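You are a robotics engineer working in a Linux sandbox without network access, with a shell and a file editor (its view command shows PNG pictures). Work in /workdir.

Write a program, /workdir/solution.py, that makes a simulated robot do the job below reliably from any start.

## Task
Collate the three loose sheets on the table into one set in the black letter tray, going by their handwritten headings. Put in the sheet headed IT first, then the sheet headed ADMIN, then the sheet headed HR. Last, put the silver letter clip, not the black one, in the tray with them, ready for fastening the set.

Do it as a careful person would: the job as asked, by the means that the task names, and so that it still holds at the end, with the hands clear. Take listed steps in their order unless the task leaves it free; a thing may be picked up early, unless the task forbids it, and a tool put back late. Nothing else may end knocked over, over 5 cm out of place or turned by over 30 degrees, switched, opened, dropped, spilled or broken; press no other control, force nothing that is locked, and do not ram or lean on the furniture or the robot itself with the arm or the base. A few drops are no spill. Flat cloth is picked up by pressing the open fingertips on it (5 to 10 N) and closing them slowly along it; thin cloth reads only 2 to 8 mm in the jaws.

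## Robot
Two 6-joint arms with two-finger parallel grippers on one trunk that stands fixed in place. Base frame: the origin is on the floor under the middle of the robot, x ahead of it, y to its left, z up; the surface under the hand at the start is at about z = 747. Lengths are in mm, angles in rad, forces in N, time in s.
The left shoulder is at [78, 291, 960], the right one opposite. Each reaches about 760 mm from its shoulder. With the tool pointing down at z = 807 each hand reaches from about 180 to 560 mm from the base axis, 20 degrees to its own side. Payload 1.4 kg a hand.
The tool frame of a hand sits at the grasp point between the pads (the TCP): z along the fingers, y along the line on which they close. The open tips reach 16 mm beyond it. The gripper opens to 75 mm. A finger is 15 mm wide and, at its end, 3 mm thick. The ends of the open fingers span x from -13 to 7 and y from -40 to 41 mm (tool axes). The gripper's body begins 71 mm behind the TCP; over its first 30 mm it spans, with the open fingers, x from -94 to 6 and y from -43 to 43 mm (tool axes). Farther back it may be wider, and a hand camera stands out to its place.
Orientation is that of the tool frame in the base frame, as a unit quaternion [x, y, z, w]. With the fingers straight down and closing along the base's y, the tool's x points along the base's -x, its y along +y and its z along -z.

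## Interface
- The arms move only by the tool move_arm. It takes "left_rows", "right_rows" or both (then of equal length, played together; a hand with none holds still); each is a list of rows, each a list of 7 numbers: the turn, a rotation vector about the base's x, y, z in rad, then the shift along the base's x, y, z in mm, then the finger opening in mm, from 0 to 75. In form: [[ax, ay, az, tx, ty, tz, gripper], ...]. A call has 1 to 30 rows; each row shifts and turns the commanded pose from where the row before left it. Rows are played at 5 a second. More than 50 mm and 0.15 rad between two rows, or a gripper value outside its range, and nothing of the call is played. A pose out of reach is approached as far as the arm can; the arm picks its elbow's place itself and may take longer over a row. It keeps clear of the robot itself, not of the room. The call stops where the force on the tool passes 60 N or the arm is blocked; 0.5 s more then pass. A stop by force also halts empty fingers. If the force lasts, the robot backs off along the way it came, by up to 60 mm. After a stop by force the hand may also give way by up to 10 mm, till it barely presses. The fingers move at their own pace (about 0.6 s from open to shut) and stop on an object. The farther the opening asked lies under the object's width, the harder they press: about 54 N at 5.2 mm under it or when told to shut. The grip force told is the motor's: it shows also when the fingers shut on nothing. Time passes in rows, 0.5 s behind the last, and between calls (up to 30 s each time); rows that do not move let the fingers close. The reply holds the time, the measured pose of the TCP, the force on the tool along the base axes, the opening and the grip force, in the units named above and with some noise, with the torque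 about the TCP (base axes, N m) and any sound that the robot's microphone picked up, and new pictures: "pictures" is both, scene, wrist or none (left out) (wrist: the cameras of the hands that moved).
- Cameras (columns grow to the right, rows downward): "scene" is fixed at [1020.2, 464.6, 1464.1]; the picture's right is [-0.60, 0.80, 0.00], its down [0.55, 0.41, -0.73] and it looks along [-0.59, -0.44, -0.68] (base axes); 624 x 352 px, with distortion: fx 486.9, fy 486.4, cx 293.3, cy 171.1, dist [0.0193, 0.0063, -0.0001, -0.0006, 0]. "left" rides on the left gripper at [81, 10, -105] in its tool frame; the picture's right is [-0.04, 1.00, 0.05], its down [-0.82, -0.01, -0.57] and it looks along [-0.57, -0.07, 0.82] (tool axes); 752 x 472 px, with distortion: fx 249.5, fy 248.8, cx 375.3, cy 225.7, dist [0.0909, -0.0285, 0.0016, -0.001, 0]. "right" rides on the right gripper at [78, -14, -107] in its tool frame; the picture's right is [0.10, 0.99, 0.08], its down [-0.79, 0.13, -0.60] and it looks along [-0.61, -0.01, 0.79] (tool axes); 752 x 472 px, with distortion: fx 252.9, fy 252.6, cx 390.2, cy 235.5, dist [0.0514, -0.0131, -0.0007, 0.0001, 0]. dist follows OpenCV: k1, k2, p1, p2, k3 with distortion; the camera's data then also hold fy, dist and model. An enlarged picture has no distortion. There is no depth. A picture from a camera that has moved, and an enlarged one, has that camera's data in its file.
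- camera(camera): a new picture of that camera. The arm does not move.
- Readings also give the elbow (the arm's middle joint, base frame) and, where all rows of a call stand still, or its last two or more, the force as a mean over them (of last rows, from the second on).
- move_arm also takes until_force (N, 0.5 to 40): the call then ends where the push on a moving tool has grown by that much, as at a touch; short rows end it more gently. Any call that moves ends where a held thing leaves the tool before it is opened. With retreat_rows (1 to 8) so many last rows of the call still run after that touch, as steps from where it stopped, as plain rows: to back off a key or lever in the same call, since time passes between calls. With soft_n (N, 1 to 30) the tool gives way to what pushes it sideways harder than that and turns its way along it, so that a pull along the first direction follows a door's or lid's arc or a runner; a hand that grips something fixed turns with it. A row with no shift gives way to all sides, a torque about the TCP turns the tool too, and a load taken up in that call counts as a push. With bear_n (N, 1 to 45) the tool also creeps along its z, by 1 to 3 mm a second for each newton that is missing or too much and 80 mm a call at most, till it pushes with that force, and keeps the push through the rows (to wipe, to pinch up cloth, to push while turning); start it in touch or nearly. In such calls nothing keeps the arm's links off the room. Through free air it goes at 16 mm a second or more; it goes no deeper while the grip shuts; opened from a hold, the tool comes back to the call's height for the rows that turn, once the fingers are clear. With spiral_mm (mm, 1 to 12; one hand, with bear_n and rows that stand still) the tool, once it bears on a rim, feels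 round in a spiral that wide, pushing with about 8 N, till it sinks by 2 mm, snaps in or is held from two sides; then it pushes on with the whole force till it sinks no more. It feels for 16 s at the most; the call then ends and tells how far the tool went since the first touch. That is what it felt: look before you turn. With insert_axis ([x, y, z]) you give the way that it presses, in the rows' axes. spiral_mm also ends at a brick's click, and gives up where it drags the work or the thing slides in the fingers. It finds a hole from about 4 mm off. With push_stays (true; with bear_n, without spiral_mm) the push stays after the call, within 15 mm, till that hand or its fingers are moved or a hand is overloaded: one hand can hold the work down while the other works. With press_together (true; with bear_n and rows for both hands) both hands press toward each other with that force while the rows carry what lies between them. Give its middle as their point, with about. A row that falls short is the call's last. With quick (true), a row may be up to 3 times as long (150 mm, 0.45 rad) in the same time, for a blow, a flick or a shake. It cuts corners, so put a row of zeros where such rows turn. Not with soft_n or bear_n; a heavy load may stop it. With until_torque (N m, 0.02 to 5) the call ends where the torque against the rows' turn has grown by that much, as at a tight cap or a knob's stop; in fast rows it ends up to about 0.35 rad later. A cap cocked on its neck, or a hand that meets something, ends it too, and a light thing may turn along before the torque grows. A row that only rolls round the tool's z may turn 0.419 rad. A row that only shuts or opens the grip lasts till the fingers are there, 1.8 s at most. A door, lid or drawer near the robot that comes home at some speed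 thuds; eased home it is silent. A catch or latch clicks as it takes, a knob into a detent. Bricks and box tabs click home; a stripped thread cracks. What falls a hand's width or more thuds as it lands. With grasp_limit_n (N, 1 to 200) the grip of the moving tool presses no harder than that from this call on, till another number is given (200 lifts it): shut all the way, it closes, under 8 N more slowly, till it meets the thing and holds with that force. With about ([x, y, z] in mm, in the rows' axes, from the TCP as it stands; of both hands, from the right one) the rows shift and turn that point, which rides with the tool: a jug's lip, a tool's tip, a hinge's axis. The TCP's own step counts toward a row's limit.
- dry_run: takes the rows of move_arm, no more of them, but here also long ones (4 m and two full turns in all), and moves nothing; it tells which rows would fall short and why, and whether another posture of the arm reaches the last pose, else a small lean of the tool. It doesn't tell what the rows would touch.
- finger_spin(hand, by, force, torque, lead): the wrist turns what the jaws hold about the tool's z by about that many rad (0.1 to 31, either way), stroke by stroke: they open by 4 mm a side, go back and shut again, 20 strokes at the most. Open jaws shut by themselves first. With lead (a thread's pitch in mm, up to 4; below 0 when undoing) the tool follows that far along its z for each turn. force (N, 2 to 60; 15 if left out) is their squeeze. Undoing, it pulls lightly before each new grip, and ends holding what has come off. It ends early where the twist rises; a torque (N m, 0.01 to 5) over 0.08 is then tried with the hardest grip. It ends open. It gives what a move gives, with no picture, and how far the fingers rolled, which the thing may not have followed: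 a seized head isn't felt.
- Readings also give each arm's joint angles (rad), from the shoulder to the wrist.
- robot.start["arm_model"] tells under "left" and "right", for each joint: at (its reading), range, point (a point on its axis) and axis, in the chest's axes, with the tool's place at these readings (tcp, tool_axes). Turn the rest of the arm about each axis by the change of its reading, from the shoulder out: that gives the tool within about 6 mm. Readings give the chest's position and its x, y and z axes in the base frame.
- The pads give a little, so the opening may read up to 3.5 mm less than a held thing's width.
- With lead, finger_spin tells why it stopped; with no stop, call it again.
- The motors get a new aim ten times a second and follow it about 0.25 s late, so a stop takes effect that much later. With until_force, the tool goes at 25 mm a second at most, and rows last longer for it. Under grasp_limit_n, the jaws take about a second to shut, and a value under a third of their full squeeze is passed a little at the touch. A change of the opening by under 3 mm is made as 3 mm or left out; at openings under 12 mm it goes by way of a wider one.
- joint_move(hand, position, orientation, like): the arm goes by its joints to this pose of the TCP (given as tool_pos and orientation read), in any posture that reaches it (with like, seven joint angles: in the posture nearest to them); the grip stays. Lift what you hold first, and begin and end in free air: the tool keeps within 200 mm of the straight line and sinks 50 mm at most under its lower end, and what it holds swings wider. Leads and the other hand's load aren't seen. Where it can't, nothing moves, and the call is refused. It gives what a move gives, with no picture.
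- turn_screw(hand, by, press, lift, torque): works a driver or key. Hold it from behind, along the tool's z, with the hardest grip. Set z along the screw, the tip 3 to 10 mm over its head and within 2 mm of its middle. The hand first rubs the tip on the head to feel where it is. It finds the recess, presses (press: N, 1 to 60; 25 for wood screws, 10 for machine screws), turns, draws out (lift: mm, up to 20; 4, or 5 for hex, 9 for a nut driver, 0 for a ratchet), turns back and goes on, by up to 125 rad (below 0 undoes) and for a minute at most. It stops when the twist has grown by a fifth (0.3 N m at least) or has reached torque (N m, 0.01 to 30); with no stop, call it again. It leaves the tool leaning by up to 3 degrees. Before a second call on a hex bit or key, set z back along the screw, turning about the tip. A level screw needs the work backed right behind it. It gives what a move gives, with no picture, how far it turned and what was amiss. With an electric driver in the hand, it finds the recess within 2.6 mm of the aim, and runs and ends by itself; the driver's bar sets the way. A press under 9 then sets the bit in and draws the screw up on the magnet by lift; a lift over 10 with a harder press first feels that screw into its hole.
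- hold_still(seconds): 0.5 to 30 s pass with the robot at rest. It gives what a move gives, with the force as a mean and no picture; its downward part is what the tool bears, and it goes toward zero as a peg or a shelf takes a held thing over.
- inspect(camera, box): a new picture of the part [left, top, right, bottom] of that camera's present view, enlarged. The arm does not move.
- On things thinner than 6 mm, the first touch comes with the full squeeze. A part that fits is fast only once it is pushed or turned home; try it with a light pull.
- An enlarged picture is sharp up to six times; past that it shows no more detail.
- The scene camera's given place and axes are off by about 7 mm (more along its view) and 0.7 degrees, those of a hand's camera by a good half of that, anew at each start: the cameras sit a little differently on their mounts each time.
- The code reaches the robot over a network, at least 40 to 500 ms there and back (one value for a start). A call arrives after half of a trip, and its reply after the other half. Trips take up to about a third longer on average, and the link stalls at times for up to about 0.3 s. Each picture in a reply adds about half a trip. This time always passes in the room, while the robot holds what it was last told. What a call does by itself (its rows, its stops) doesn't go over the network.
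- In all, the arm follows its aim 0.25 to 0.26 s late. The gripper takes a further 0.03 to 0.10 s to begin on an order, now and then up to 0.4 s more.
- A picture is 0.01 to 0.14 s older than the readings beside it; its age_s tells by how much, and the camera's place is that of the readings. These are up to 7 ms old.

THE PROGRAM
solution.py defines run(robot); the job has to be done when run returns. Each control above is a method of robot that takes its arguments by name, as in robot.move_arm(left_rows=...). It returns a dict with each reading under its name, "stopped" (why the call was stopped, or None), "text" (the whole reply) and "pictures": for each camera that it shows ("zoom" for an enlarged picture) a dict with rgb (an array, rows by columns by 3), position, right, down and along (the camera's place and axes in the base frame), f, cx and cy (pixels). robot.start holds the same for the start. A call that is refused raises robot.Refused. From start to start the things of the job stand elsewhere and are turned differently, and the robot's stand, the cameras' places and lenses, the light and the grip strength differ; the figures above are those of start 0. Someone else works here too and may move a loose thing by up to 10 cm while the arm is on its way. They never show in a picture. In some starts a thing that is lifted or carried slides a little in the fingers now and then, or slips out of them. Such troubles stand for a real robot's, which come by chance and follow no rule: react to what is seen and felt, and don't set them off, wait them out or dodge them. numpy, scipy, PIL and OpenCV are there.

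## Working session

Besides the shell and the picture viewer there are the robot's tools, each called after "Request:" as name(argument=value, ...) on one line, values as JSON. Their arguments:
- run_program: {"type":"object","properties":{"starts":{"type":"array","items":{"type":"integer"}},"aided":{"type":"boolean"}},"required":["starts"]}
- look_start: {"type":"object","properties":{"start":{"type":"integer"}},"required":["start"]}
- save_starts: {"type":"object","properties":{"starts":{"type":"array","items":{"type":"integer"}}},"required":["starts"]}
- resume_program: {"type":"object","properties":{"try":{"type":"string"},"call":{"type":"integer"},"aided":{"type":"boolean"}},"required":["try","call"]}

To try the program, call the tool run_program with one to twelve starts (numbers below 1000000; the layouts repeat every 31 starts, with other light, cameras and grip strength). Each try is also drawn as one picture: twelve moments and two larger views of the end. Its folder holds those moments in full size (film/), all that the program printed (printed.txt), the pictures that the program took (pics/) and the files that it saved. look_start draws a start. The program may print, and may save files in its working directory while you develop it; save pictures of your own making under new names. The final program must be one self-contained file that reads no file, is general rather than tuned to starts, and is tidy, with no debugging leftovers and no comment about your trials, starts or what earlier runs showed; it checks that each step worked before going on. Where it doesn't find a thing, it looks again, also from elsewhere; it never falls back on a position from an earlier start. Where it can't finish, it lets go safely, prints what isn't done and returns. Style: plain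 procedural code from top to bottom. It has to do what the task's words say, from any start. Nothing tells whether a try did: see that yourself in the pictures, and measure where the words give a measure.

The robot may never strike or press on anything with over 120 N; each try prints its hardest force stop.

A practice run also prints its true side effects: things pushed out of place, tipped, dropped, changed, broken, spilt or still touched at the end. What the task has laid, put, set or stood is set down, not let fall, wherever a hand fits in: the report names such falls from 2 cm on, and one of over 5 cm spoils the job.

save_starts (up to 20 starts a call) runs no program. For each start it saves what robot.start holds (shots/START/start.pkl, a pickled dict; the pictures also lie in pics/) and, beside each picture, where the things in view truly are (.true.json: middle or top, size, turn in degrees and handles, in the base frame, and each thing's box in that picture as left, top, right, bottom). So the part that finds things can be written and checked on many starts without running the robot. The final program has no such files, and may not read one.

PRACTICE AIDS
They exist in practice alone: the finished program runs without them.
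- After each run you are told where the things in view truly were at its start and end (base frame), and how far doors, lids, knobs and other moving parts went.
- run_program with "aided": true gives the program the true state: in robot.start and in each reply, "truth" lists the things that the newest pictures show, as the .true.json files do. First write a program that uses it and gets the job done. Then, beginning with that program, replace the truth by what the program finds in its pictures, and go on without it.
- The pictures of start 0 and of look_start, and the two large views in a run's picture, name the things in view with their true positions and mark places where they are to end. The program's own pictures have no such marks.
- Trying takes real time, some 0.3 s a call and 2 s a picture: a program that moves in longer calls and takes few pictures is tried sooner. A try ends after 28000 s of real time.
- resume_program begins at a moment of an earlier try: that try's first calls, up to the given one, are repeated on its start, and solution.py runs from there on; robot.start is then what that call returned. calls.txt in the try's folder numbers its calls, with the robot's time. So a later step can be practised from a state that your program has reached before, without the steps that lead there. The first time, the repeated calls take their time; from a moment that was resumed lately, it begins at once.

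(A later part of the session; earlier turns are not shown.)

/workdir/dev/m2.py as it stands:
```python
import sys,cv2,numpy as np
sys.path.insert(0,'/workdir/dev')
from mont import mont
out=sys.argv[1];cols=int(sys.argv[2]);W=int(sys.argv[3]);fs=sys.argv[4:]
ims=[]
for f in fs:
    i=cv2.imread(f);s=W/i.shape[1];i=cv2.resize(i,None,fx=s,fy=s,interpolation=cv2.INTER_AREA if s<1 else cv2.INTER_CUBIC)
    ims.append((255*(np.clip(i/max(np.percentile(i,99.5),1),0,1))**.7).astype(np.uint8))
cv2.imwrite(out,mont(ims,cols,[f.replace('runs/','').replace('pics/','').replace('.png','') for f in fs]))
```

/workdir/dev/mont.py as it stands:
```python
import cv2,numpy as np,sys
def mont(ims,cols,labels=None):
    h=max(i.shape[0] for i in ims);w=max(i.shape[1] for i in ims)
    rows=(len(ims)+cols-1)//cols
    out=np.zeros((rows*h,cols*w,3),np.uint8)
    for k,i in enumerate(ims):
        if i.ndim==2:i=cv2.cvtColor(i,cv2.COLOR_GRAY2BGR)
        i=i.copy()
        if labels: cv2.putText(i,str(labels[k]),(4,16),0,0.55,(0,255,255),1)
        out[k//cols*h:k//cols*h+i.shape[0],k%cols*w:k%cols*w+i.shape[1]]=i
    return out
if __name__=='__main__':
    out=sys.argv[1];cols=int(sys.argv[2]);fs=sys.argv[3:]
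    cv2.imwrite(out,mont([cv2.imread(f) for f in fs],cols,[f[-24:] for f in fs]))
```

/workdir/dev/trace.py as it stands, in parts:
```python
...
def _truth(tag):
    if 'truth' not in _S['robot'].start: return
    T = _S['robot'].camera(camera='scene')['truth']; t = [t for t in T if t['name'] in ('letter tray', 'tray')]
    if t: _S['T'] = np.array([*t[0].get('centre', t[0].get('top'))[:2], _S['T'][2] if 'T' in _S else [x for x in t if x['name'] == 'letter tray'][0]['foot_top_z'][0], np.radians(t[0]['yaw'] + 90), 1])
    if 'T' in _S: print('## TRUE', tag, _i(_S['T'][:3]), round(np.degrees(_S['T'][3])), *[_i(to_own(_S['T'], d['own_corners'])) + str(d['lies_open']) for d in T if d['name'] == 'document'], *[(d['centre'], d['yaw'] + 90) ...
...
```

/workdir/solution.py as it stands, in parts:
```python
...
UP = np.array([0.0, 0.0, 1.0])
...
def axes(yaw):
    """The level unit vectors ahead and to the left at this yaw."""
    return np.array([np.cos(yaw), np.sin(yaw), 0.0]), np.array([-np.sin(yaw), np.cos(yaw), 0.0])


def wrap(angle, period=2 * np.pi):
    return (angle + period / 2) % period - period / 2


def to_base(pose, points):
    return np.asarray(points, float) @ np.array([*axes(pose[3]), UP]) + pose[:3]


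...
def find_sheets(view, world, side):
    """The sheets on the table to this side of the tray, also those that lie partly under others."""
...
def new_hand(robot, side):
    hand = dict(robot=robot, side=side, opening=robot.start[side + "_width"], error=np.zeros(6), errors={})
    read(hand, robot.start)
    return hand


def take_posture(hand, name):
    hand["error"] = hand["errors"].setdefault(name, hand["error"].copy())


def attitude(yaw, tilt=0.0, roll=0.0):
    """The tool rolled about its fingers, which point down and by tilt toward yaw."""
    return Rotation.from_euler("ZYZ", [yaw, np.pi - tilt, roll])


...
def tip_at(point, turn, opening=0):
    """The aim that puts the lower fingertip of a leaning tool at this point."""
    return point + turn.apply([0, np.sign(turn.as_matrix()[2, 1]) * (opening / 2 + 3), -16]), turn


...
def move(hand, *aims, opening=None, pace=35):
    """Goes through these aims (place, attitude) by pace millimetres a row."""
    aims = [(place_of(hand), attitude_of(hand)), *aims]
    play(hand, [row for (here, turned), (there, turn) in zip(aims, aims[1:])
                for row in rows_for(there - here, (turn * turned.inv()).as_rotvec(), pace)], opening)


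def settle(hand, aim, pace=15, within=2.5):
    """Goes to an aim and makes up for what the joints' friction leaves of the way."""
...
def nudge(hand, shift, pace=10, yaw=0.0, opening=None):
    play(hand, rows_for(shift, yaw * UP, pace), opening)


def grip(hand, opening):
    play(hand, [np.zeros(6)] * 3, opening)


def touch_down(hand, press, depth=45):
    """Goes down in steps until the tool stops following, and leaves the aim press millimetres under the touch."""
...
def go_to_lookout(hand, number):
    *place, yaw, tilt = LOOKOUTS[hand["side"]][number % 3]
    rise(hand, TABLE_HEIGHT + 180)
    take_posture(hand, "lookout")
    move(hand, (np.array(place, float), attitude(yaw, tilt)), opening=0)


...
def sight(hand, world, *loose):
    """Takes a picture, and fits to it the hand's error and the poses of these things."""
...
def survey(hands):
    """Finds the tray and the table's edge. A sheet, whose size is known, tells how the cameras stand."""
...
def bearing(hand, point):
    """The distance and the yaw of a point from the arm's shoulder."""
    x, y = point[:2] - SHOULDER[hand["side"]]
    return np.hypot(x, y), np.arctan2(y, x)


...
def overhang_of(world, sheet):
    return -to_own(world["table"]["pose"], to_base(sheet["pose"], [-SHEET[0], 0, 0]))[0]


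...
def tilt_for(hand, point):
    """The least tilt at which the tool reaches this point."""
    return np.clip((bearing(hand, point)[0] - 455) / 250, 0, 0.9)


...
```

```bash
cd /workdir && for s in 2 3 19; do grep 'TRUE' runs/014_start$s/log.txt | sed 's/\[\[[-0-9,]*\],\[[-0-9,]*\],\[[-0-9,]*\],\[[-0-9,]*\]\][.0-9]*//' | cut -c9-110; done; grep ' r \[[0-9]*,-[0-9]*,0\]' runs/014_start19/log.txt | cut -c1-100; ls runs/014_start2/pics | grep zoom.png; python dev/m2.py v/a.png 3 500 $(for s in 2 3 19; do ls runs/014_start$s/pics/*zoom.png; done)
```

```text
survey [496,59,756] 40  [[-153,-231,1],[-70,-424,0],[203,-307,0],[121,-114,5]]1.0 [[-78,-215,0],[-27,-
free pull [496,59,756] 40  [[-141,-249,1],[-45,-436,0],[219,-300,0],[123,-113,6]]1.0 [[-69,-228,0],[-2
free pull [497,58,756] 40  [[-136,-258,1],[-33,-441,0],[225,-293,0],[122,-111,7]]1.0 [[-65,-234,0],[9,
free pull [497,58,756] 40  [[-136,-258,1],[-33,-441,0],[225,-293,0],[122,-111,7]]1.0 [[-65,-234,0],[9,
held pull [497,58,756] 40  [[-135,-261,1],[-29,-443,0],[227,-292,0],[120,-112,7]]1.0 [[-64,-236,0],[13
held pull [497,58,756] 40  [[-135,-263,1],[-27,-443,0],[228,-292,0],[120,-112,7]]1.0 [[-63,-237,0],[14
held pull [497,58,756] 40  [[-135,-263,1],[-27,-443,0],[228,-292,0],[120,-112,7]]1.0 [[-63,-237,0],[14
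held pull [497,58,756] 40  [[-134,-264,1],[-26,-444,0],[228,-291,0],[120,-112,7]]1.0 [[-64,-238,0],[16
end [497,58,756] 40  [[-141,-249,1],[-44,-435,0],[219,-299,0],[122,-113,8]]1.0 [[-69,-228,0],[-2,-427,
survey [509,59,757] 43  [[-154,-224,2],[-76,-419,0],[199,-309,1],[122,-114,4]]1.0 [[-78,-214,0],[-27,-
free pull [509,59,757] 43  [[-135,-257,1],[-36,-441,0],[226,-301,1],[126,-116,4]]1.0 [[-62,-238,0],[13
free pull [509,59,757] 43  [[-127,-299,1],[2,-464,0],[236,-281,1],[107,-116,4]]1.0 [[-58,-269,0],[49,-
free pull [510,58,757] 43  [[-124,-309,1],[13,-469,0],[239,-276,1],[103,-115,4]]1.0 [[-55,-275,0],[59,
held pull [510,58,757] 43  [[-123,-309,1],[13,-469,0],[239,-275,1],[102,-115,4]]1.0 [[-55,-276,0],[59,
held pull [510,58,757] 43  [[-123,-309,1],[13,-469,0],[239,-275,1],[102,-115,4]]1.0 [[-55,-276,0],[59,
held pull [510,58,757] 43  [[-124,-311,1],[14,-469,0],[237,-274,1],[100,-116,4]]1.0 [[-57,-277,0],[59,
held pull [510,58,757] 43  [[-124,-312,1],[15,-469,0],[237,-273,1],[99,-115,4]]1.0 [[-56,-277,0],[61,-
end [510,58,757] 43  [[-142,-316,2],[1,-471,0],[219,-270,1],[77,-115,4]]1.0 [[-74,-281,0],[46,-452,2],
survey [524,28,752] 40  [[-153,-217,1],[-81,-414,0],[198,-310,0],[123,-116,15]]1.0 [[-78,-215,0],[-27,
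free pull [524,28,752] 40  [[-139,-249,1],[-39,-434,0],[223,-294,0],[121,-117,23]]1.0 [[-64,-236,0],[1
free pull [525,26,752] 40  [[-134,-259,1],[-27,-440,0],[229,-289,0],[119,-119,25]]1.0 [[-60,-243,0],[2
free pull [527,20,752] 38  [[-120,-278,1],[3,-449,0],[244,-276,0],[119,-121,27]]1.0 [[-48,-256,0],[56,
held pull [530,18,752] 38  [[-119,-282,1],[7,-451,0],[246,-273,5],[117,-121,27]]1.0 [[-47,-258,0],[59,
held pull [531,16,752] 38  [[-116,-284,1],[11,-451,0],[247,-272,0],[113,-123,33]]1.0 [[-45,-261,0],[63
held pull [532,16,752] 38  [[-117,-284,1],[9,-451,0],[246,-273,0],[113,-122,33]]1.0 [[-46,-260,0],[63,
held pull [532,16,752] 38  [[-117,-284,1],[10,-452,0],[246,-273,0],[113,-122,33]]1.0 [[-46,-260,0],[63
end [531,16,752] 38  [[-126,-270,1],[-10,-445,0],[238,-282,0],[117,-121,29]]1.0 [[-53,-250,0],[43,-437
   28 nudge r [8,-9,0] -> [ 708.7 -140.3  769.9] F [-9,-1,4] w 0.0  
   30 nudge r [8,-9,0] -> [ 714.8 -142.6  769.9] F [-10,0,4] w 0.0  
   32 nudge r [8,-9,0] -> [ 723.3 -150.7  770. ] F [-15,-1,4] w 0.0  
   51 nudge r [8,-9,0] -> [ 730.  -158.1  769.8] F [-15,-1,5] w 0.0  
   53 nudge r [8,-9,0] -> [ 737.9 -167.5  770.1] F [-11,0,4] w 0.0  
   55 nudge r [8,-9,0] -> [ 744.1 -177.9  770.2] F [-1,2,4] w 0.0  
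   57 nudge r [8,-9,0] -> [ 744.3 -177.9  770.3] F [-1,1,4] w 0.0  SHORT
021_zoom.png
046_zoom.png
074_zoom.png
```

View /workdir/v/a.png

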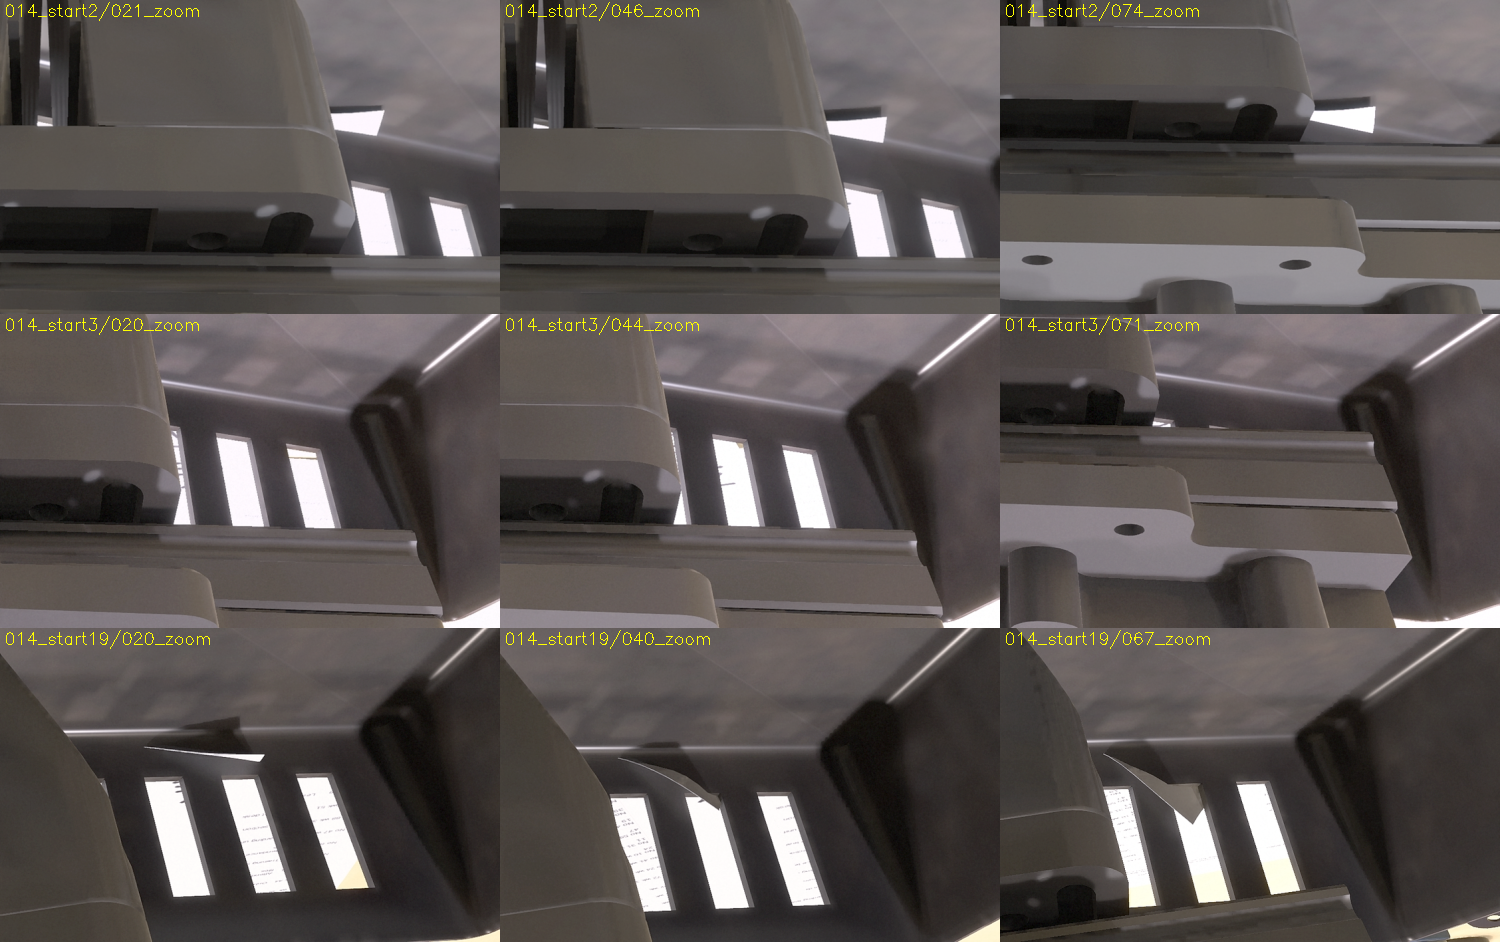

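```bash
cd /workdir && cat > dev/exp1.py <<'E'


def run(robot):
    hands = {side: new_hand(robot, side) for side in ("left", "right")}
    L, R = hands["left"], hands["right"]
    L["other"], R["other"] = R, L
    world = survey(hands); tray = world["tray"]["pose"]; n, m = axes(tray[3])
    go_to_lookout(R, 1); view = sight(R, world)
    world["sheets"]["right"] = find_sheets(view, world, "right")
    sheet = max(world["sheets"]["right"], key=lambda s: overhang_of(world, s))
    P = to_base(tray, [70, 115 * tray[4], 42]); yaw = bearing(L, P)[1]; A = attitude(yaw, tilt_for(L, P), wrap(yaw - tray[3], np.pi))
    take_posture(L, "hold"); move(L, (P + 140 * UP, A), opening=40); sight(L, world); move(L, (P + 55 * UP, A)); settle(L, (P, A)); grip(L, 0)
    _truth("gripped")
    along = tray[1] < 40
    Q = to_base(sheet["pose"], [-118, 30, 0] if along else [-60, -30, 0]); d, yaw = bearing(R, Q); B = attitude(yaw, max(.6, tilt_for(R, Q)))
    take_posture(R, "stroke"); move(R, tip_at(Q + 130 * UP, B))
    settle(R, tip_at(Q + 18 * UP, B), within=4); touch_down(R, 20)
    if along:
        for i in range(4):
            nudge(R, -45 * n, pace=5); _truth("pull")
            nudge(R, -15 * UP)
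    else:
        nudge(R, -35 * UP)
        for i in range(5):
            nudge(L, 12 * m + 8 * n, pace=5); _truth("tray pulled")
        nudge(L, -60 * m - 40 * n, pace=10)
    nudge(R, 140 * UP); grip(L, 40); nudge(L, 100 * UP); _truth("end")
E
cat src/p*.py dev/exp1.py dev/trace.py > solution.py
```

```text
(no output)
```

Request:
run_program(starts=[19,21], aided=true)

```text
start 19: the program ran to its end; ended at 59 s after 45 calls; force stops 0; side effects: none; picture: runs/015_start19/film.png
truly, at the start (base frame, mm): document middle [328.0, 214.0, 752.0], its own corners [[150.0, 250.0, 753.0], [235.0, 58.0, 754.0], [506.0, 178.0, 756.0], [421.0, 370.0, 758.0]], 100% lying open; tray top [524.0, 28.0, 756.0], turned -50.0 degrees; document middle [710.0, -160.0, 753.0], its own corners [[546.0, -237.0, 753.0], [728.0, -341.0, 752.0], [875.0, -82.0, 752.0], [693.0, 18.0, 767.0]], 100% lying open; document middle [774.0, -128.0, 752.0], its own corners [[602.0, -187.0, 752.0], [772.0, -309.0, 754.0], [946.0, -68.0, 755.0], [775.0, 54.0, 755.0]], 100% lying open; letter clip middle [637.0, 373.0, 759.0], turned 162.0 degrees; letter tray middle [524.0, 28.0, 786.0], turned -50.0 degrees
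truly, at the end (base frame, mm): document middle [333.0, 211.0, 752.0], its own corners [[156.0, 254.0, 753.0], [233.0, 59.0, 754.0], [509.0, 167.0, 757.0], [432.0, 362.0, 758.0]], 100% lying open; tray top [524.0, 18.0, 756.0], turned -52.0 degrees; document middle [697.0, -179.0, 753.0], its own corners [[527.0, -245.0, 753.0], [702.0, -361.0, 752.0], [866.0, -113.0, 752.0], [692.0, -2.0, 770.0]], 100% lying open; document middle [774.0, -128.0, 752.0], its own corners [[602.0, -187.0, 752.0], [773.0, -310.0, 754.0], [946.0, -68.0, 755.0], [775.0, 54.0, 755.0]], 100% lying open; letter clip middle [637.0, 373.0, 759.0], turned 162.0 degrees; letter tray middle [524.0, 18.0, 786.0], turned -52.0 degrees; silver clip jaw middle [639.0, 380.0, 764.0], turned to -0.0 degrees (shut 0.0, open 30.0)
truly, parts that move: silver clip jaw turns from 0 (shut) to 30 (open) degrees: -0 at the start, -0 to -0 on the way, -0 at the end

start 21: the program ran to its end; ended at 53 s after 43 calls; force stops 0; side effects: none; picture: runs/015_start21/film.png
truly, at the start (base frame, mm): document middle [258.0, 316.0, 758.0], its own corners [[76.0, 323.0, 759.0], [191.0, 147.0, 760.0], [440.0, 310.0, 762.0], [325.0, 485.0, 763.0]], 100% lying open; tray top [482.0, 164.0, 761.0], turned -41.0 degrees; document middle [699.0, 9.0, 758.0], its own corners [[551.0, -97.0, 759.0], [749.0, -166.0, 757.0], [847.0, 115.0, 758.0], [650.0, 181.0, 774.0]], 100% lying open; document middle [753.0, 50.0, 758.0], its own corners [[593.0, -36.0, 758.0], [781.0, -130.0, 759.0], [913.0, 136.0, 761.0], [726.0, 229.0, 761.0]], 100% lying open; letter clip middle [367.0, 502.0, 765.0], turned 56.0 degrees; letter tray middle [482.0, 164.0, 791.0], turned -41.0 degrees; silver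 clip jaw middle [373.0, 498.0, 770.0], turned to -0.0 degrees (shut 0.0, open 30.0)
truly, at the end (base frame, mm): document middle [269.0, 338.0, 758.0], its own corners [[90.0, 371.0, 759.0], [177.0, 180.0, 760.0], [447.0, 304.0, 762.0], [360.0, 494.0, 764.0]], 100% lying open; tray top [494.0, 163.0, 762.0], turned -40.0 degrees; document middle [694.0, 14.0, 763.0], its own corners [[558.0, -107.0, 759.0], [763.0, -152.0, 757.0], [827.0, 138.0, 758.0], [648.0, 147.0, 840.0]], 100% lying open; document middle [754.0, 66.0, 758.0], its own corners [[591.0, -13.0, 757.0], [774.0, -114.0, 759.0], [918.0, 146.0, 761.0], [734.0, 247.0, 761.0]], 100% lying open; letter clip middle [386.0, 476.0, 765.0], turned 70.0 degrees; letter tray middle [494.0, 163.0, 791.0], turned -40.0 degrees; silver clip jaw middle [393.0, 474.0, 770.0], turned to -0.0 degrees (shut 0.0, open 30.0); punch pins middle [1050.0, -244.0, 799.0], slid to -0.0 (shut 0.0, open 8.0); punch lever middle [1070.0, -217.0, 823.0], turned to -0.0 degrees (shut 0.0, open 30.0); hole punch middle [1065.0, -225.0, 781.0], turned -37.0 degrees; clear key middle [1114.0, -96.0, 773.0], slid to -0.0 (shut 0.0, open 2.0); marker middle [937.0, 287.0, 764.0], turned 57.0 degrees; marker cap middle [976.0, 260.0, 764.0], turned 57.0 degrees
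truly, parts that move: silver clip jaw turns from 0 (shut) to 30 (open) degrees: -0 at the start, -0 to -0 on the way, -0 at the end; punch lever turns from 0 (shut) to 30 (open) degrees: -0 at the start, -0 to -0 on the way, -0 at the end; one key slides from 0 (shut) to 2 (open) mm: -0 at the start, -0 to -0 on the way, -0 at the end; four key slides from 0 (shut) to 2 (open) mm: -0 at the start, -0 to -0 on the way, -0 at the end; punch pins slides from 0 (shut) to 8 (open) mm: -0 at the start, -0 to -0 on the way, -0 at the end; clear key slides from 0 (shut) to 2 (open) mm: -0 at the start, -0 to -0 on the way, -0 at the end
```

```bash
cd /workdir && for s in 19 21; do sed -n '/TRUE gripped/,$p' runs/015_start$s/log.txt | grep -v 'touch_down\|settle' | sed 's/\[\[[-0-9,]*\],\[[-0-9,]*\],\[[-0-9,]*\],\[[-0-9,]*\]\][.0-9]*//' | cut -c1-105; done
```

```text
## TRUE gripped [528,24,752] 39  [[-150,-213,1],[-78,-411,0],[202,-309,0],[128,-115,17]]1.0 [[-75,-211,0]
   19 move r [168,-58,-132] -> [ 615.9 -253.8  897.1] F [-10,-1,-1] w 0.0  
   30 nudge r [-34,-29,0] -> [ 592.5 -278.6  771. ] F [6,1,1] w 0.0  
## TRUE pull [529,23,752] 39  [[-159,-207,1],[-94,-407,0],[188,-314,0],[123,-119,17]]1.0 [[-76,-210,0],[-
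   32 nudge r [0,0,-15] -> [ 594.9 -279.5  769.8] F [1,0,5] w 0.0  
   33 nudge r [-34,-29,0] -> [ 574.6 -299.   769.2] F [7,3,1] w 0.0  
## TRUE pull [524,18,752] 38  [[-160,-209,1],[-92,-409,0],[189,-314,0],[121,-118,17]]1.0 [[-65,-210,0],[-
   35 nudge r [0,0,-15] -> [ 574.3 -299.2  768.2] F [-2,2,9] w 0.0  
   36 nudge r [-34,-29,0] -> [ 557.  -323.   768.2] F [6,4,2] w 0.0  
## TRUE pull [524,18,752] 38  [[-160,-209,1],[-93,-408,0],[189,-314,0],[120,-119,18]]1.0 [[-65,-210,0],[-
   38 nudge r [0,0,-15] -> [ 556.9 -323.3  767. ] F [-2,4,11] w 0.0  
   39 nudge r [-34,-29,0] -> [ 539.6 -348.1  766.9] F [8,5,4] w 0.0  
## TRUE pull [524,18,752] 38  [[-160,-209,1],[-93,-408,0],[189,-314,0],[120,-119,18]]1.0 [[-65,-210,0],[-
   41 nudge r [0,0,-15] -> [ 540.  -348.7  766. ] F [-3,6,14] w 0.0  
   42 nudge r [0,0,140] -> [ 477.5 -368.8  839.7] F [0,1,-3] w 0.0  
   43 grip l [0,0,0] -> [497.8 169.7 796.4] F [-4,0,1] w 39.8  
   44 nudge l [0,0,100] -> [493.1 172.8 883.7] F [-5,1,-3] w 39.8  
## TRUE end [524,18,752] 38  [[-160,-209,1],[-93,-408,0],[189,-314,0],[120,-119,18]]1.0 [[-65,-210,0],[-6
## TRUE gripped [489,157,757] 49  [[-149,-211,2],[-81,-410,0],[199,-313,1],[132,-116,12]]1.0 [[-77,-205,0
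   20 move r [247,133,-127] -> [698.5 -62.6 910.6] F [-16,-7,-2] w 0.0  
   28 nudge r [0,0,-35] -> [702.2 -54.8 784.7] F [-11,-4,15] w 0.0  
   29 nudge l [-4,14,0] -> [433.9 306.6 803.6] F [0,-1,0] w 2.9  
## TRUE tray pulled [488,166,757] 48  [[-146,-244,2],[-51,-432,0],[215,-298,1],[117,-117,23]]1.0 [[-74,-2
   31 nudge l [-4,14,0] -> [431.9 319.6 804. ] F [2,-1,1] w 2.9  
## TRUE tray pulled [486,179,757] 48  [[-159,-269,4],[-47,-446,0],[203,-283,1],[83,-119,31]]1.0 [[-85,-23
   33 nudge l [-4,14,0] -> [428.7 331.3 803.8] F [5,-2,1] w 2.9  
## TRUE tray pulled [483,190,757] 48  [[-173,-296,1],[-37,-456,0],[189,-264,1],[45,-122,37]]1.0 [[-92,-25
   35 nudge l [-4,14,0] -> [425.4 344.2 804.2] F [4,-3,-1] w 2.9  
## TRUE tray pulled [481,203,757] 49  [[-186,-298,1],[-48,-457,0],[177,-263,1],[30,-123,38]]1.0 [[-103,-2
   37 nudge l [-4,14,0] -> [420.9 359.1 803.7] F [3,-1,0] w 2.9  
## TRUE tray pulled [477,218,757] 49  [[-191,-299,1],[-53,-457,0],[171,-262,1],[25,-123,37]]1.0 [[-109,-2
   39 nudge l [19,-70,0] -> [435.4 299.  803.6] F [-2,1,2] w 2.9  
   40 nudge r [0,0,140] -> [682.1 -62.1 849.5] F [-4,-1,-3] w 0.0  
   41 grip l [0,0,0] -> [436.8 299.  804. ] F [1,0,0] w 39.8  
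   42 nudge l [0,0,100] -> [425.6 297.3 893.7] F [0,0,-3] w 39.8  
## TRUE end [494,163,757] 50  [[-166,-223,2],[-68,-409,0],[195,-271,1],[87,-128,83]]1.0 [[-72,-187,0],[-3
```

```bash
cd /workdir; cat build.sh; cat src/p1_vision.py src/p2_find.py
```

```text
#!/bin/sh
cd /workdir; cat src/p*.py > solution.py
[ "$1" = final ] || cat dev/trace.py >> solution.py
python -m pyflakes solution.py 2>/dev/null; python -c "import ast;ast.parse(open('solution.py').read())"
"""Collates three sheets in the letter tray by their headings and adds the silver clip."""
import itertools

import cv2
import numpy as np
from scipy.ndimage import map_coordinates
from scipy.optimize import least_squares
from scipy.spatial.transform import Rotation

HEADINGS = ("IT", "ADMIN", "HR")
UP = np.array([0.0, 0.0, 1.0])
SHEET = np.array([148.5, 105.0])        # half length and half width of A4
TRAY = np.array([158.5, 118.0, 57.0])   # half length, half width and height at scale 1
TABLE_HEIGHT = 750.0                    # roughly; the survey measures it
RANDOM = np.random.default_rng(0)


# ---------------------------------------------------------------- geometry
# A thing is a dict with its kind and its pose [x, y, z, yaw, scale]. Its own x runs
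# along its length, away from the table's front edge, and its own y to the left.

def axes(yaw):
    """The level unit vectors ahead and to the left at this yaw."""
    return np.array([np.cos(yaw), np.sin(yaw), 0.0]), np.array([-np.sin(yaw), np.cos(yaw), 0.0])


def wrap(angle, period=2 * np.pi):
    return (angle + period / 2) % period - period / 2


def to_base(pose, points):
    return np.asarray(points, float) @ np.array([*axes(pose[3]), UP]) + pose[:3]


def to_own(pose, points):
    return (np.asarray(points, float) - pose[:3]) @ np.array([*axes(pose[3]), UP]).T


def sample_edges(edges, spacing):
    """Points along edges (start, end, normal of one face, normal of the other face)."""
    rows = []
    for start, end, one, other in np.array(edges, float):
        length = np.linalg.norm(end - start)
        count = max(1, round(length / spacing))
        outward = (one + other) / np.linalg.norm(one + other)
        for i in range(count):
            rows.append([start + (end - start) * (i + 0.5) / count, outward, (end - start) / length, one, other])
    return np.array(rows)


def edges_of(kind):
    x, y, z = np.eye(3)
    if kind == "clip":
        return clip_edges()
    if kind == "table":
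        return [(-700 * y, 200 * y, z - 0.01 * x, -z - 0.01 * x)]
    a, b = (SHEET if kind == "sheet" else TRAY[:2])[:, None] * np.array([x, y])
    sides = [(a - b, a + b, x), (b - a, b + a, y), (-b - a, -b + a, -y), (-a - b, -a + b, -x)]
    if kind == "sheet":
        return [(p, q, 0.01 * out + z, 0.01 * out - z) for p, q, out in sides]
    top, lip, post, foot = TRAY[2] * z, 3 * x + 11 * z, 32 * y, 0.965
    edges = [(p + top, q + top, out, z) for p, q, out in sides[:3]]
    edges += [(p * foot, q * foot, out, -z) for p, q, out in sides]
    return edges + [(-a - b + post + lip, -a + b - post + lip, -x, z)]


def outline(kind, poses, eye, spacing):
    """For each pose: edge points, outward and lengthwise directions, and which are on the silhouette."""
    model = sample_edges(edges_of(kind), spacing)
    turns = Rotation.from_rotvec(poses[:, 3:4] * UP).as_matrix()
    points, outward, along, one, other = (model[:, i] @ turns.transpose(0, 2, 1) for i in range(5))
    points = points * poses[:, None, 4:] + poses[:, None, :3]
    sight = eye - points
    return points, outward, along, (sight * one).sum(-1) * (sight * other).sum(-1) < 0


# ---------------------------------------------------------------- pictures
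# A view is a picture with its camera and with the hand's error: the turn about the TCP
# and the shift that lead from the pose that was read to the true one.

def ramp(value, zero, one):
    return np.clip((value - zero) / (one - zero), 0, 1)


def make_view(picture, tcp, error):
    """Sorts the pixels into table top, paper and dark, against the table's own colour."""
    logs = np.log(cv2.GaussianBlur(picture["rgb"].astype(np.float32), (0, 0), 1.2) + 4)
    light = logs[..., :2].mean(-1)
    blue = logs[..., 2] - light
    wood = light > np.percentile(light, 97) - 0.6
    wood &= blue < np.percentile(blue[wood], 5) + 0.14
    light, blue = light - np.median(light[wood]), blue - np.median(blue[wood])
    dark = ramp(light, -0.85, -1.25)
    table = ramp(blue, 0.17, 0.09) * (1 - dark)
    paper = ramp(blue, 0.21, 0.31) * (1 - dark)
    return dict(picture=picture, tcp=np.array(tcp), error=np.array(error, float),
                light=light, blue=blue, dark=dark, table=table, paper=paper)


def camera_of(view):
    """The camera's true place, and its axes as rows."""
    picture, turn = view["picture"], Rotation.from_rotvec(view["error"][:3])
    eye = turn.apply(picture["position"] - view["tcp"]) + view["tcp"] + view["error"][3:]
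    return eye, turn.apply([picture["right"], picture["down"], picture["along"]])


def project(view, points):
    picture = view["picture"]
    eye, frame = camera_of(view)
    local = (points - eye) @ frame.T
    depth = np.maximum(local[..., 2], 1e-2)
    x, y = local[..., 0] / depth, local[..., 1] / depth
    k1, k2, p1, p2, k3 = picture.get("dist", np.zeros(5))
    r2 = np.minimum(x * x + y * y, 4.0)
    radial = 1 + r2 * (k1 + r2 * (k2 + r2 * k3)) + np.clip(2 * (p2 * x + p1 * y), -0.1, 0.1)
    return np.stack([picture["f"] * (x * radial + p2 * r2) + picture["cx"],
                     picture.get("fy", picture["f"]) * (y * radial + p1 * r2) + picture["cy"]], -1)


def sample(image, pixels, order=1):
    return map_coordinates(image, [pixels[..., 1], pixels[..., 0]], order=order)


def contrast(view, kind, pose):
    """What lies inside and outside the outline of this kind, and an image that falls across it."""
    if kind == "sheet":
        return view["paper"], view["table"], view["blue"]
    if kind == "tray":
        return view["dark"], 1 - view["dark"], -np.exp(view["light"])
    if to_own(pose, camera_of(view)[0])[0] < -60:       # the table's shaded front face shows
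        return view["table"], 1 - view["dark"], np.exp(view["light"])
    return view["table"], 1 - view["table"] - view["dark"], -view["blue"]


def agreement(view, kind, poses, gap, turns=None):
    """How much of the outline the picture shows at each pose, also with the camera turned further."""
    points, outward, _, seen = outline(kind, poses, camera_of(view)[0], 30)
    inner, outer = points - gap * outward, points + gap * outward
    if turns is not None:
        pivot, turns = view["tcp"] + view["error"][3:], Rotation.from_rotvec(turns).as_matrix()
        inner, outer = (inner - pivot) @ turns + pivot, (outer - pivot) @ turns + pivot
    inner, outer = project(view, inner), project(view, outer)
    if kind == "table":
        shade = ramp(sample(view["light"], inner, 0) - sample(view["light"], outer, 0), 0.15, 0.35)
        votes = sample(view["table"], inner, 0) * np.maximum(shade, sample(1 - view["table"], outer, 0))
    else:
        inside, outside, _ = contrast(view, kind, poses[0])
        votes = sample(inside, inner, 0) * sample(outside, outer, 0) - 0.5 * sample(view["table"], inner, 0)
    return (votes * seen).sum(-1) / np.maximum(seen.sum(-1), 1)


def anneal(score, middle, reach, count=4000):
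    """The values within reach of the middle that score best, by a random search from coarse to fine."""
    reach = np.array(reach, float)
    tries = middle + reach * RANDOM.uniform(-1, 1, (count, len(reach)))
    tries[:40] = middle
    step = reach * 1.5 / count ** (1 / np.count_nonzero(reach))
    for gap in (24, 18, 13, 10, 7, 5, 5):
        best = tries[np.argsort(-score(tries, gap) - score(tries, gap / 2))[:40]]
        tries = np.vstack([best, np.repeat(best, 20, 0) + step * RANDOM.normal(size=(800, len(reach)))])
        step = step * 0.7
    return best[0]


def match_edges(view, thing, width):
    """Finds the picture's edges within this many pixels of the thing's outline."""
    points, outward, along, seen = (v[0] for v in outline(thing["kind"], thing["pose"][None], camera_of(view)[0], 8))
    pixels = project(view, points)
    normal = (project(view, points + along) - pixels)[:, ::-1] * [1, -1]
    normal /= np.linalg.norm(normal, axis=1, keepdims=True) + 1e-9
    normal *= np.sign(((project(view, points + outward) - pixels) * normal).sum(1, keepdims=True))
    steps = np.arange(-width, width + 0.1, 0.25)
    line, across = pixels[:, None] + normal[:, None] * steps[:, None], normal[:, None]
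    inside, outside, image = contrast(view, thing["kind"], thing["pose"])
    gate = sample(inside, line - 3.5 * across) * sample(outside, line + 3.5 * across) > 0.4
    strength = (sample(image, line - across) - sample(image, line + across)) * gate * (1 - 0.2 * (steps / width) ** 2)
    peak = strength.argmax(1)
    normal[outward[:, 2] < -0.5] *= 0.3       # the tray's foot blurs into its shadow, so it counts less
    found = np.flatnonzero(seen & (strength.max(1) > 0.03) & (abs(steps[peak]) < width))
    return found, line[found, peak[found]], normal[found]


def refine(sightings, free, widths=(12, 7, 4)):
    """Fits outlines to the pictures' edges.

    sightings: (view, things) pairs; all things are kept at the first one's height.
    free: (array, expected values, spread) for each array to adjust in place; spread 0 holds a value.
    """
    spread = np.concatenate([s for _, _, s in free])
    middle = np.concatenate([m for _, m, _ in free])
    values = np.concatenate([a for a, _, _ in free])
    loose = spread > 0

    def misfit(x, pairs):
        values[loose] = middle[loose] + x * spread[loose]
        for (array, _, _), part in zip(free, np.split(values, np.cumsum([len(a) for a, _, _ in free]))):
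            array[:] = part
        errors = [x]
        for view, thing, (found, pixels, normal) in pairs:
            thing["pose"][2] = pairs[0][1]["pose"][2]
            points = to_base(thing["pose"], models[thing["kind"]][found] * thing["pose"][4])
            off = ((project(view, points) - pixels) * normal).sum(1)
            errors.append(np.sign(off) * np.sqrt(np.log1p(off * off)))
        return np.concatenate(errors)

    models = {kind: sample_edges(edges_of(kind), 8)[:, 0] for kind in ("table", "tray", "sheet")}
    x = (values - middle)[loose] / spread[loose]
    for width in widths:
        pairs = [(view, thing, match_edges(view, thing, width)) for view, things in sightings for thing in things]
        x = least_squares(misfit, x, args=(pairs,), max_nfev=30).x
        misfit(x, pairs)


# ---------------------------------------------------------------- finding things

LOOSE = np.array([40, 40, 0, 0.3, 0])           # spread of a thing that may have moved
NEW_ERROR = np.array([0.06] * 3 + [8.0] * 3)    # spread of the hand's error in a new posture
OLD_ERROR = np.array([0.015] * 3 + [3.0] * 3)   # and near a posture where it is known


def shown(view, thing):
    """The share of the thing's outline that the picture shows."""
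    return agreement(view, thing["kind"], thing["pose"][None], 6)[0]


def search(view, kind, middle, reach, count=4000):
    pose = anneal(lambda poses, gap: agreement(view, kind, poses, gap), np.array(middle, float), reach, count)
    return dict(kind=kind, pose=pose)


def aim_view(view, things):
    """Turns the view's camera until the things lie where the picture shows them."""
    def score(turns, gap):
        return sum(agreement(view, thing["kind"], thing["pose"][None], gap, turns) for thing in things)
    view["error"][:3] += anneal(score, np.zeros(3), [0.2] * 3, 3000)


def region(view, corners):
    """The mask of the pixels that the hull of these corners covers."""
    steps = np.linspace(0, 1, 12)[:, None, None, None]
    pixels = project(view, (corners[:, None] * steps + corners * (1 - steps)).reshape(-1, 3))
    mask = np.zeros(view["light"].shape, np.uint8)
    cv2.fillConvexPoly(mask, cv2.convexHull(np.int32(np.clip(pixels, -3000, 3000))), 1)
    return mask > 0


def corners_of(pose, half, heights=(0,)):
    return to_base(pose, [(i * half[0], j * half[1], z) for i in (-1, 1) for j in (-1, 1) for z in heights])


def tray_region(view, tray):
    size = TRAY * tray["pose"][4] + 4
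    return region(view, corners_of(tray["pose"], size, (0, size[2])))


def find_sheets(view, world, side):
    """The sheets on the table to this side of the tray, also those that lie partly under others."""
    table, sign = world["table"]["pose"], 1 if side == "left" else -1
    middle = to_base(table, [330, to_own(table, world["tray"]["pose"][:3])[1] + sign * 330, 0])
    rest = dict(view, paper=view["paper"] * ~tray_region(view, world["tray"]))
    sheets = []
    for _ in range(3):
        sheet = search(rest, "sheet", [*middle, table[3], 1], [270, 210, 0, np.pi / 2, 0], 12000)
        if shown(rest, sheet) < 0.18:
            break
        refine([(view, [sheet])], [(sheet["pose"], sheet["pose"].copy(), LOOSE)])
        sheet["pose"][3] = table[3] + wrap(sheet["pose"][3] - table[3], np.pi)
        rest["paper"] = rest["paper"] * ~region(view, corners_of(sheet["pose"], SHEET + 6))
        sheets.append(sheet)
    return sheets


def flatten(view, image, pose, half, step, height=0):
    """The image as seen from straight above a pose: rows run toward its near end, columns to its right."""
    x, y = np.meshgrid(np.arange(half[0], -half[0], -step), np.arange(half[1], -half[1], -step), indexing="ij")
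    pixels = project(view, to_base(pose, np.stack([x, y, 0 * x + height], -1))).astype(np.float32)
    return cv2.remap(image, pixels, None, cv2.INTER_LINEAR)


# ---------------------------------------------------------------- headings

STROKES = {     # block capitals, one unit high
    "A": [[(0, 0), (0.35, 1), (0.7, 0)], [(0.12, 0.35), (0.58, 0.35)]],
    "D": [[(0, 0), (0, 1), (0.35, 0.92), (0.6, 0.65), (0.6, 0.35), (0.35, 0.08), (0, 0)]],
    "H": [[(0, 0), (0, 1)], [(0.55, 0), (0.55, 1)], [(0, 0.5), (0.55, 0.5)]],
    "I": [[(0, 0), (0, 1)]],
    "M": [[(0, 0), (0.05, 1), (0.38, 0.4), (0.7, 1), (0.75, 0)]],
    "N": [[(0, 0), (0, 1), (0.55, 0), (0.55, 1)]],
    "R": [[(0, 0), (0, 1), (0.4, 1), (0.58, 0.85), (0.5, 0.62), (0, 0.48), (0.6, 0)]],
    "T": [[(0, 1), (1, 1)], [(0.5, 1), (0.5, 0)]],
}


def write_word(word, height, stretch, slant, rise):
    """The word in one of many hands, at a pixel a millimetre."""
    strokes, left = [], 0
    for letter in word:
        strokes += [np.array(stroke) + [left, 0] for stroke in STROKES[letter]]
        left = np.vstack(strokes)[:, 0].max() + 0.2
    strokes = [stroke @ [[stretch, -rise * stretch], [slant, -1]] * height for stroke in strokes]
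    low, high = np.vstack(strokes).min(0) - 6, np.vstack(strokes).max(0) + 6
    image = np.zeros(np.int32(high - low)[::-1], np.uint8)
    cv2.polylines(image, [np.int32((stroke - low) * 16) for stroke in strokes], False, 255, 1, cv2.LINE_AA, 4)
    return cv2.GaussianBlur(image.astype(np.float32), (0, 0), 1.5)


def ink_of(view, pose):
    """How much darker than the paper round it each square millimetre of the sheet is."""
    page = flatten(view, view["picture"]["rgb"][..., 1:].mean(-1).astype(np.float32), pose, SHEET - 2, 0.5)
    page = cv2.resize(page, None, fx=0.5, fy=0.5, interpolation=cv2.INTER_AREA) + 1
    blank = cv2.medianBlur(np.uint8(np.clip(page, 1, 255)), 15).astype(np.float32)
    lit = cv2.erode(np.uint8(blank > 0.45 * np.percentile(blank, 80)), np.ones((7, 7)))
    return np.float32(ramp(1 - page / blank, 0.03, 0.2) * lit)


def heading_scores(view, pose):
    """How well each heading matches the writing at either end of the sheet, either way up."""
    ink = cv2.GaussianBlur(np.pad(ink_of(view, pose), 12), (0, 0), 1.5)
    ink += RANDOM.normal(0, 0.02, ink.shape).astype(np.float32)     # blank paper matches nothing
    ends = [ink[:68], ink[-68:], ink[:68][::-1, ::-1].copy(), ink[-68:][::-1, ::-1].copy()]
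    hands = list(itertools.product((18, 21, 24, 28), (0.75, 0.85, 0.97, 1.1, 1.25), (0, 0.25), (-0.12, 0, 0.12)))
    return {word: max(cv2.matchTemplate(end, written, cv2.TM_CCOEFF_NORMED).max()
                      for written in (write_word(word, *hand) for hand in hands) for end in ends)
            for word in HEADINGS}


def lead(scores, word):
    """By how much this word matches better than the others."""
    return scores[word] - max(score for other, score in scores.items() if other != word)


# ---------------------------------------------------------------- the clip
# Its own x runs from the jaws to the handles. Polished metal takes on any colour, so its edges are matched.

def clip_edges():
    x, y, z = np.eye(3)
    lines = [[(-24, -25, 2), (-24, 25, 2), (-8, 25, 17), (-8, -25, 17), (-24, -25, 2)],
             [(-8, 24, 12), (6, 24, 10), (6, 17, 10)], [(-8, -24, 12), (6, -24, 10), (6, -17, 10)],
             [(-8, 17, 17), (12, 17, 25), (19, 12, 28), (22, 4, 29), (22, -4, 29), (19, -12, 28), (12, -17, 25), (-8, -17, 17)]]
    edges = []
    for line in lines:
        for start, end in zip(np.array(line[:-1]), np.array(line[1:])):
            edges.append((start, end, np.cross(end - start, z), np.zeros(3)))
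    return edges


def clip_agreement(view, poses, gap):
    points, across, along, _ = outline("clip", poses, camera_of(view)[0], 4)
    votes = 0
    for direction, weight in ((across, 1.0), (along, -0.5)):
        one, other = project(view, points - gap * direction), project(view, points + gap * direction)
        step = np.hypot(sample(view["light"], one) - sample(view["light"], other),
                        sample(view["blue"], one) - sample(view["blue"], other))
        votes = votes + weight * np.tanh(step / 0.3)
    return votes.mean(-1)


def fit_clip(view, middle, reach):
    pose = anneal(lambda poses, gap: clip_agreement(view, poses, 1.5 + gap / 8), np.array(middle, float), reach, 6000)
    face = flatten(view, np.exp(view["light"]), pose, (20, 16), 1, 17)
    return dict(kind="clip", pose=pose, fit=clip_agreement(view, pose[None], 2)[0], shine=np.percentile(face, 90))


def find_clips(view, world, middle, half):
    """The clip-sized things round a place on the table, each with how well the clip's shape fits."""
    ground = np.maximum(view["table"], tray_region(view, world["tray"]))
    for sheet in world["sheets"]["left"] + world["sheets"]["right"]:
        ground = np.maximum(ground, region(view, corners_of(sheet["pose"], SHEET + 5)) * (1 - view["dark"]))
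    area = np.array([*middle[:2], world["table"]["pose"][2], 0, 1])
    blobs = np.uint8(flatten(view, np.float32(ground), area, (half, half), 2, 10) < 0.5)
    _, _, boxes, middles = cv2.connectedComponentsWithStats(cv2.morphologyEx(blobs, cv2.MORPH_OPEN, np.ones((4, 4))))
    clips = []
    for (_, _, width, height, size), (column, row) in zip(boxes[1:], middles[1:]):
        if 500 < 4 * size < 5000 and 2 * max(width, height) < 100:
            place = to_base(area, [half - 2 * row, half - 2 * column, 0])
            clips.append(fit_clip(view, [*place, 0, 1], [15, 15, 0, np.pi, 0]))
    return clips
```

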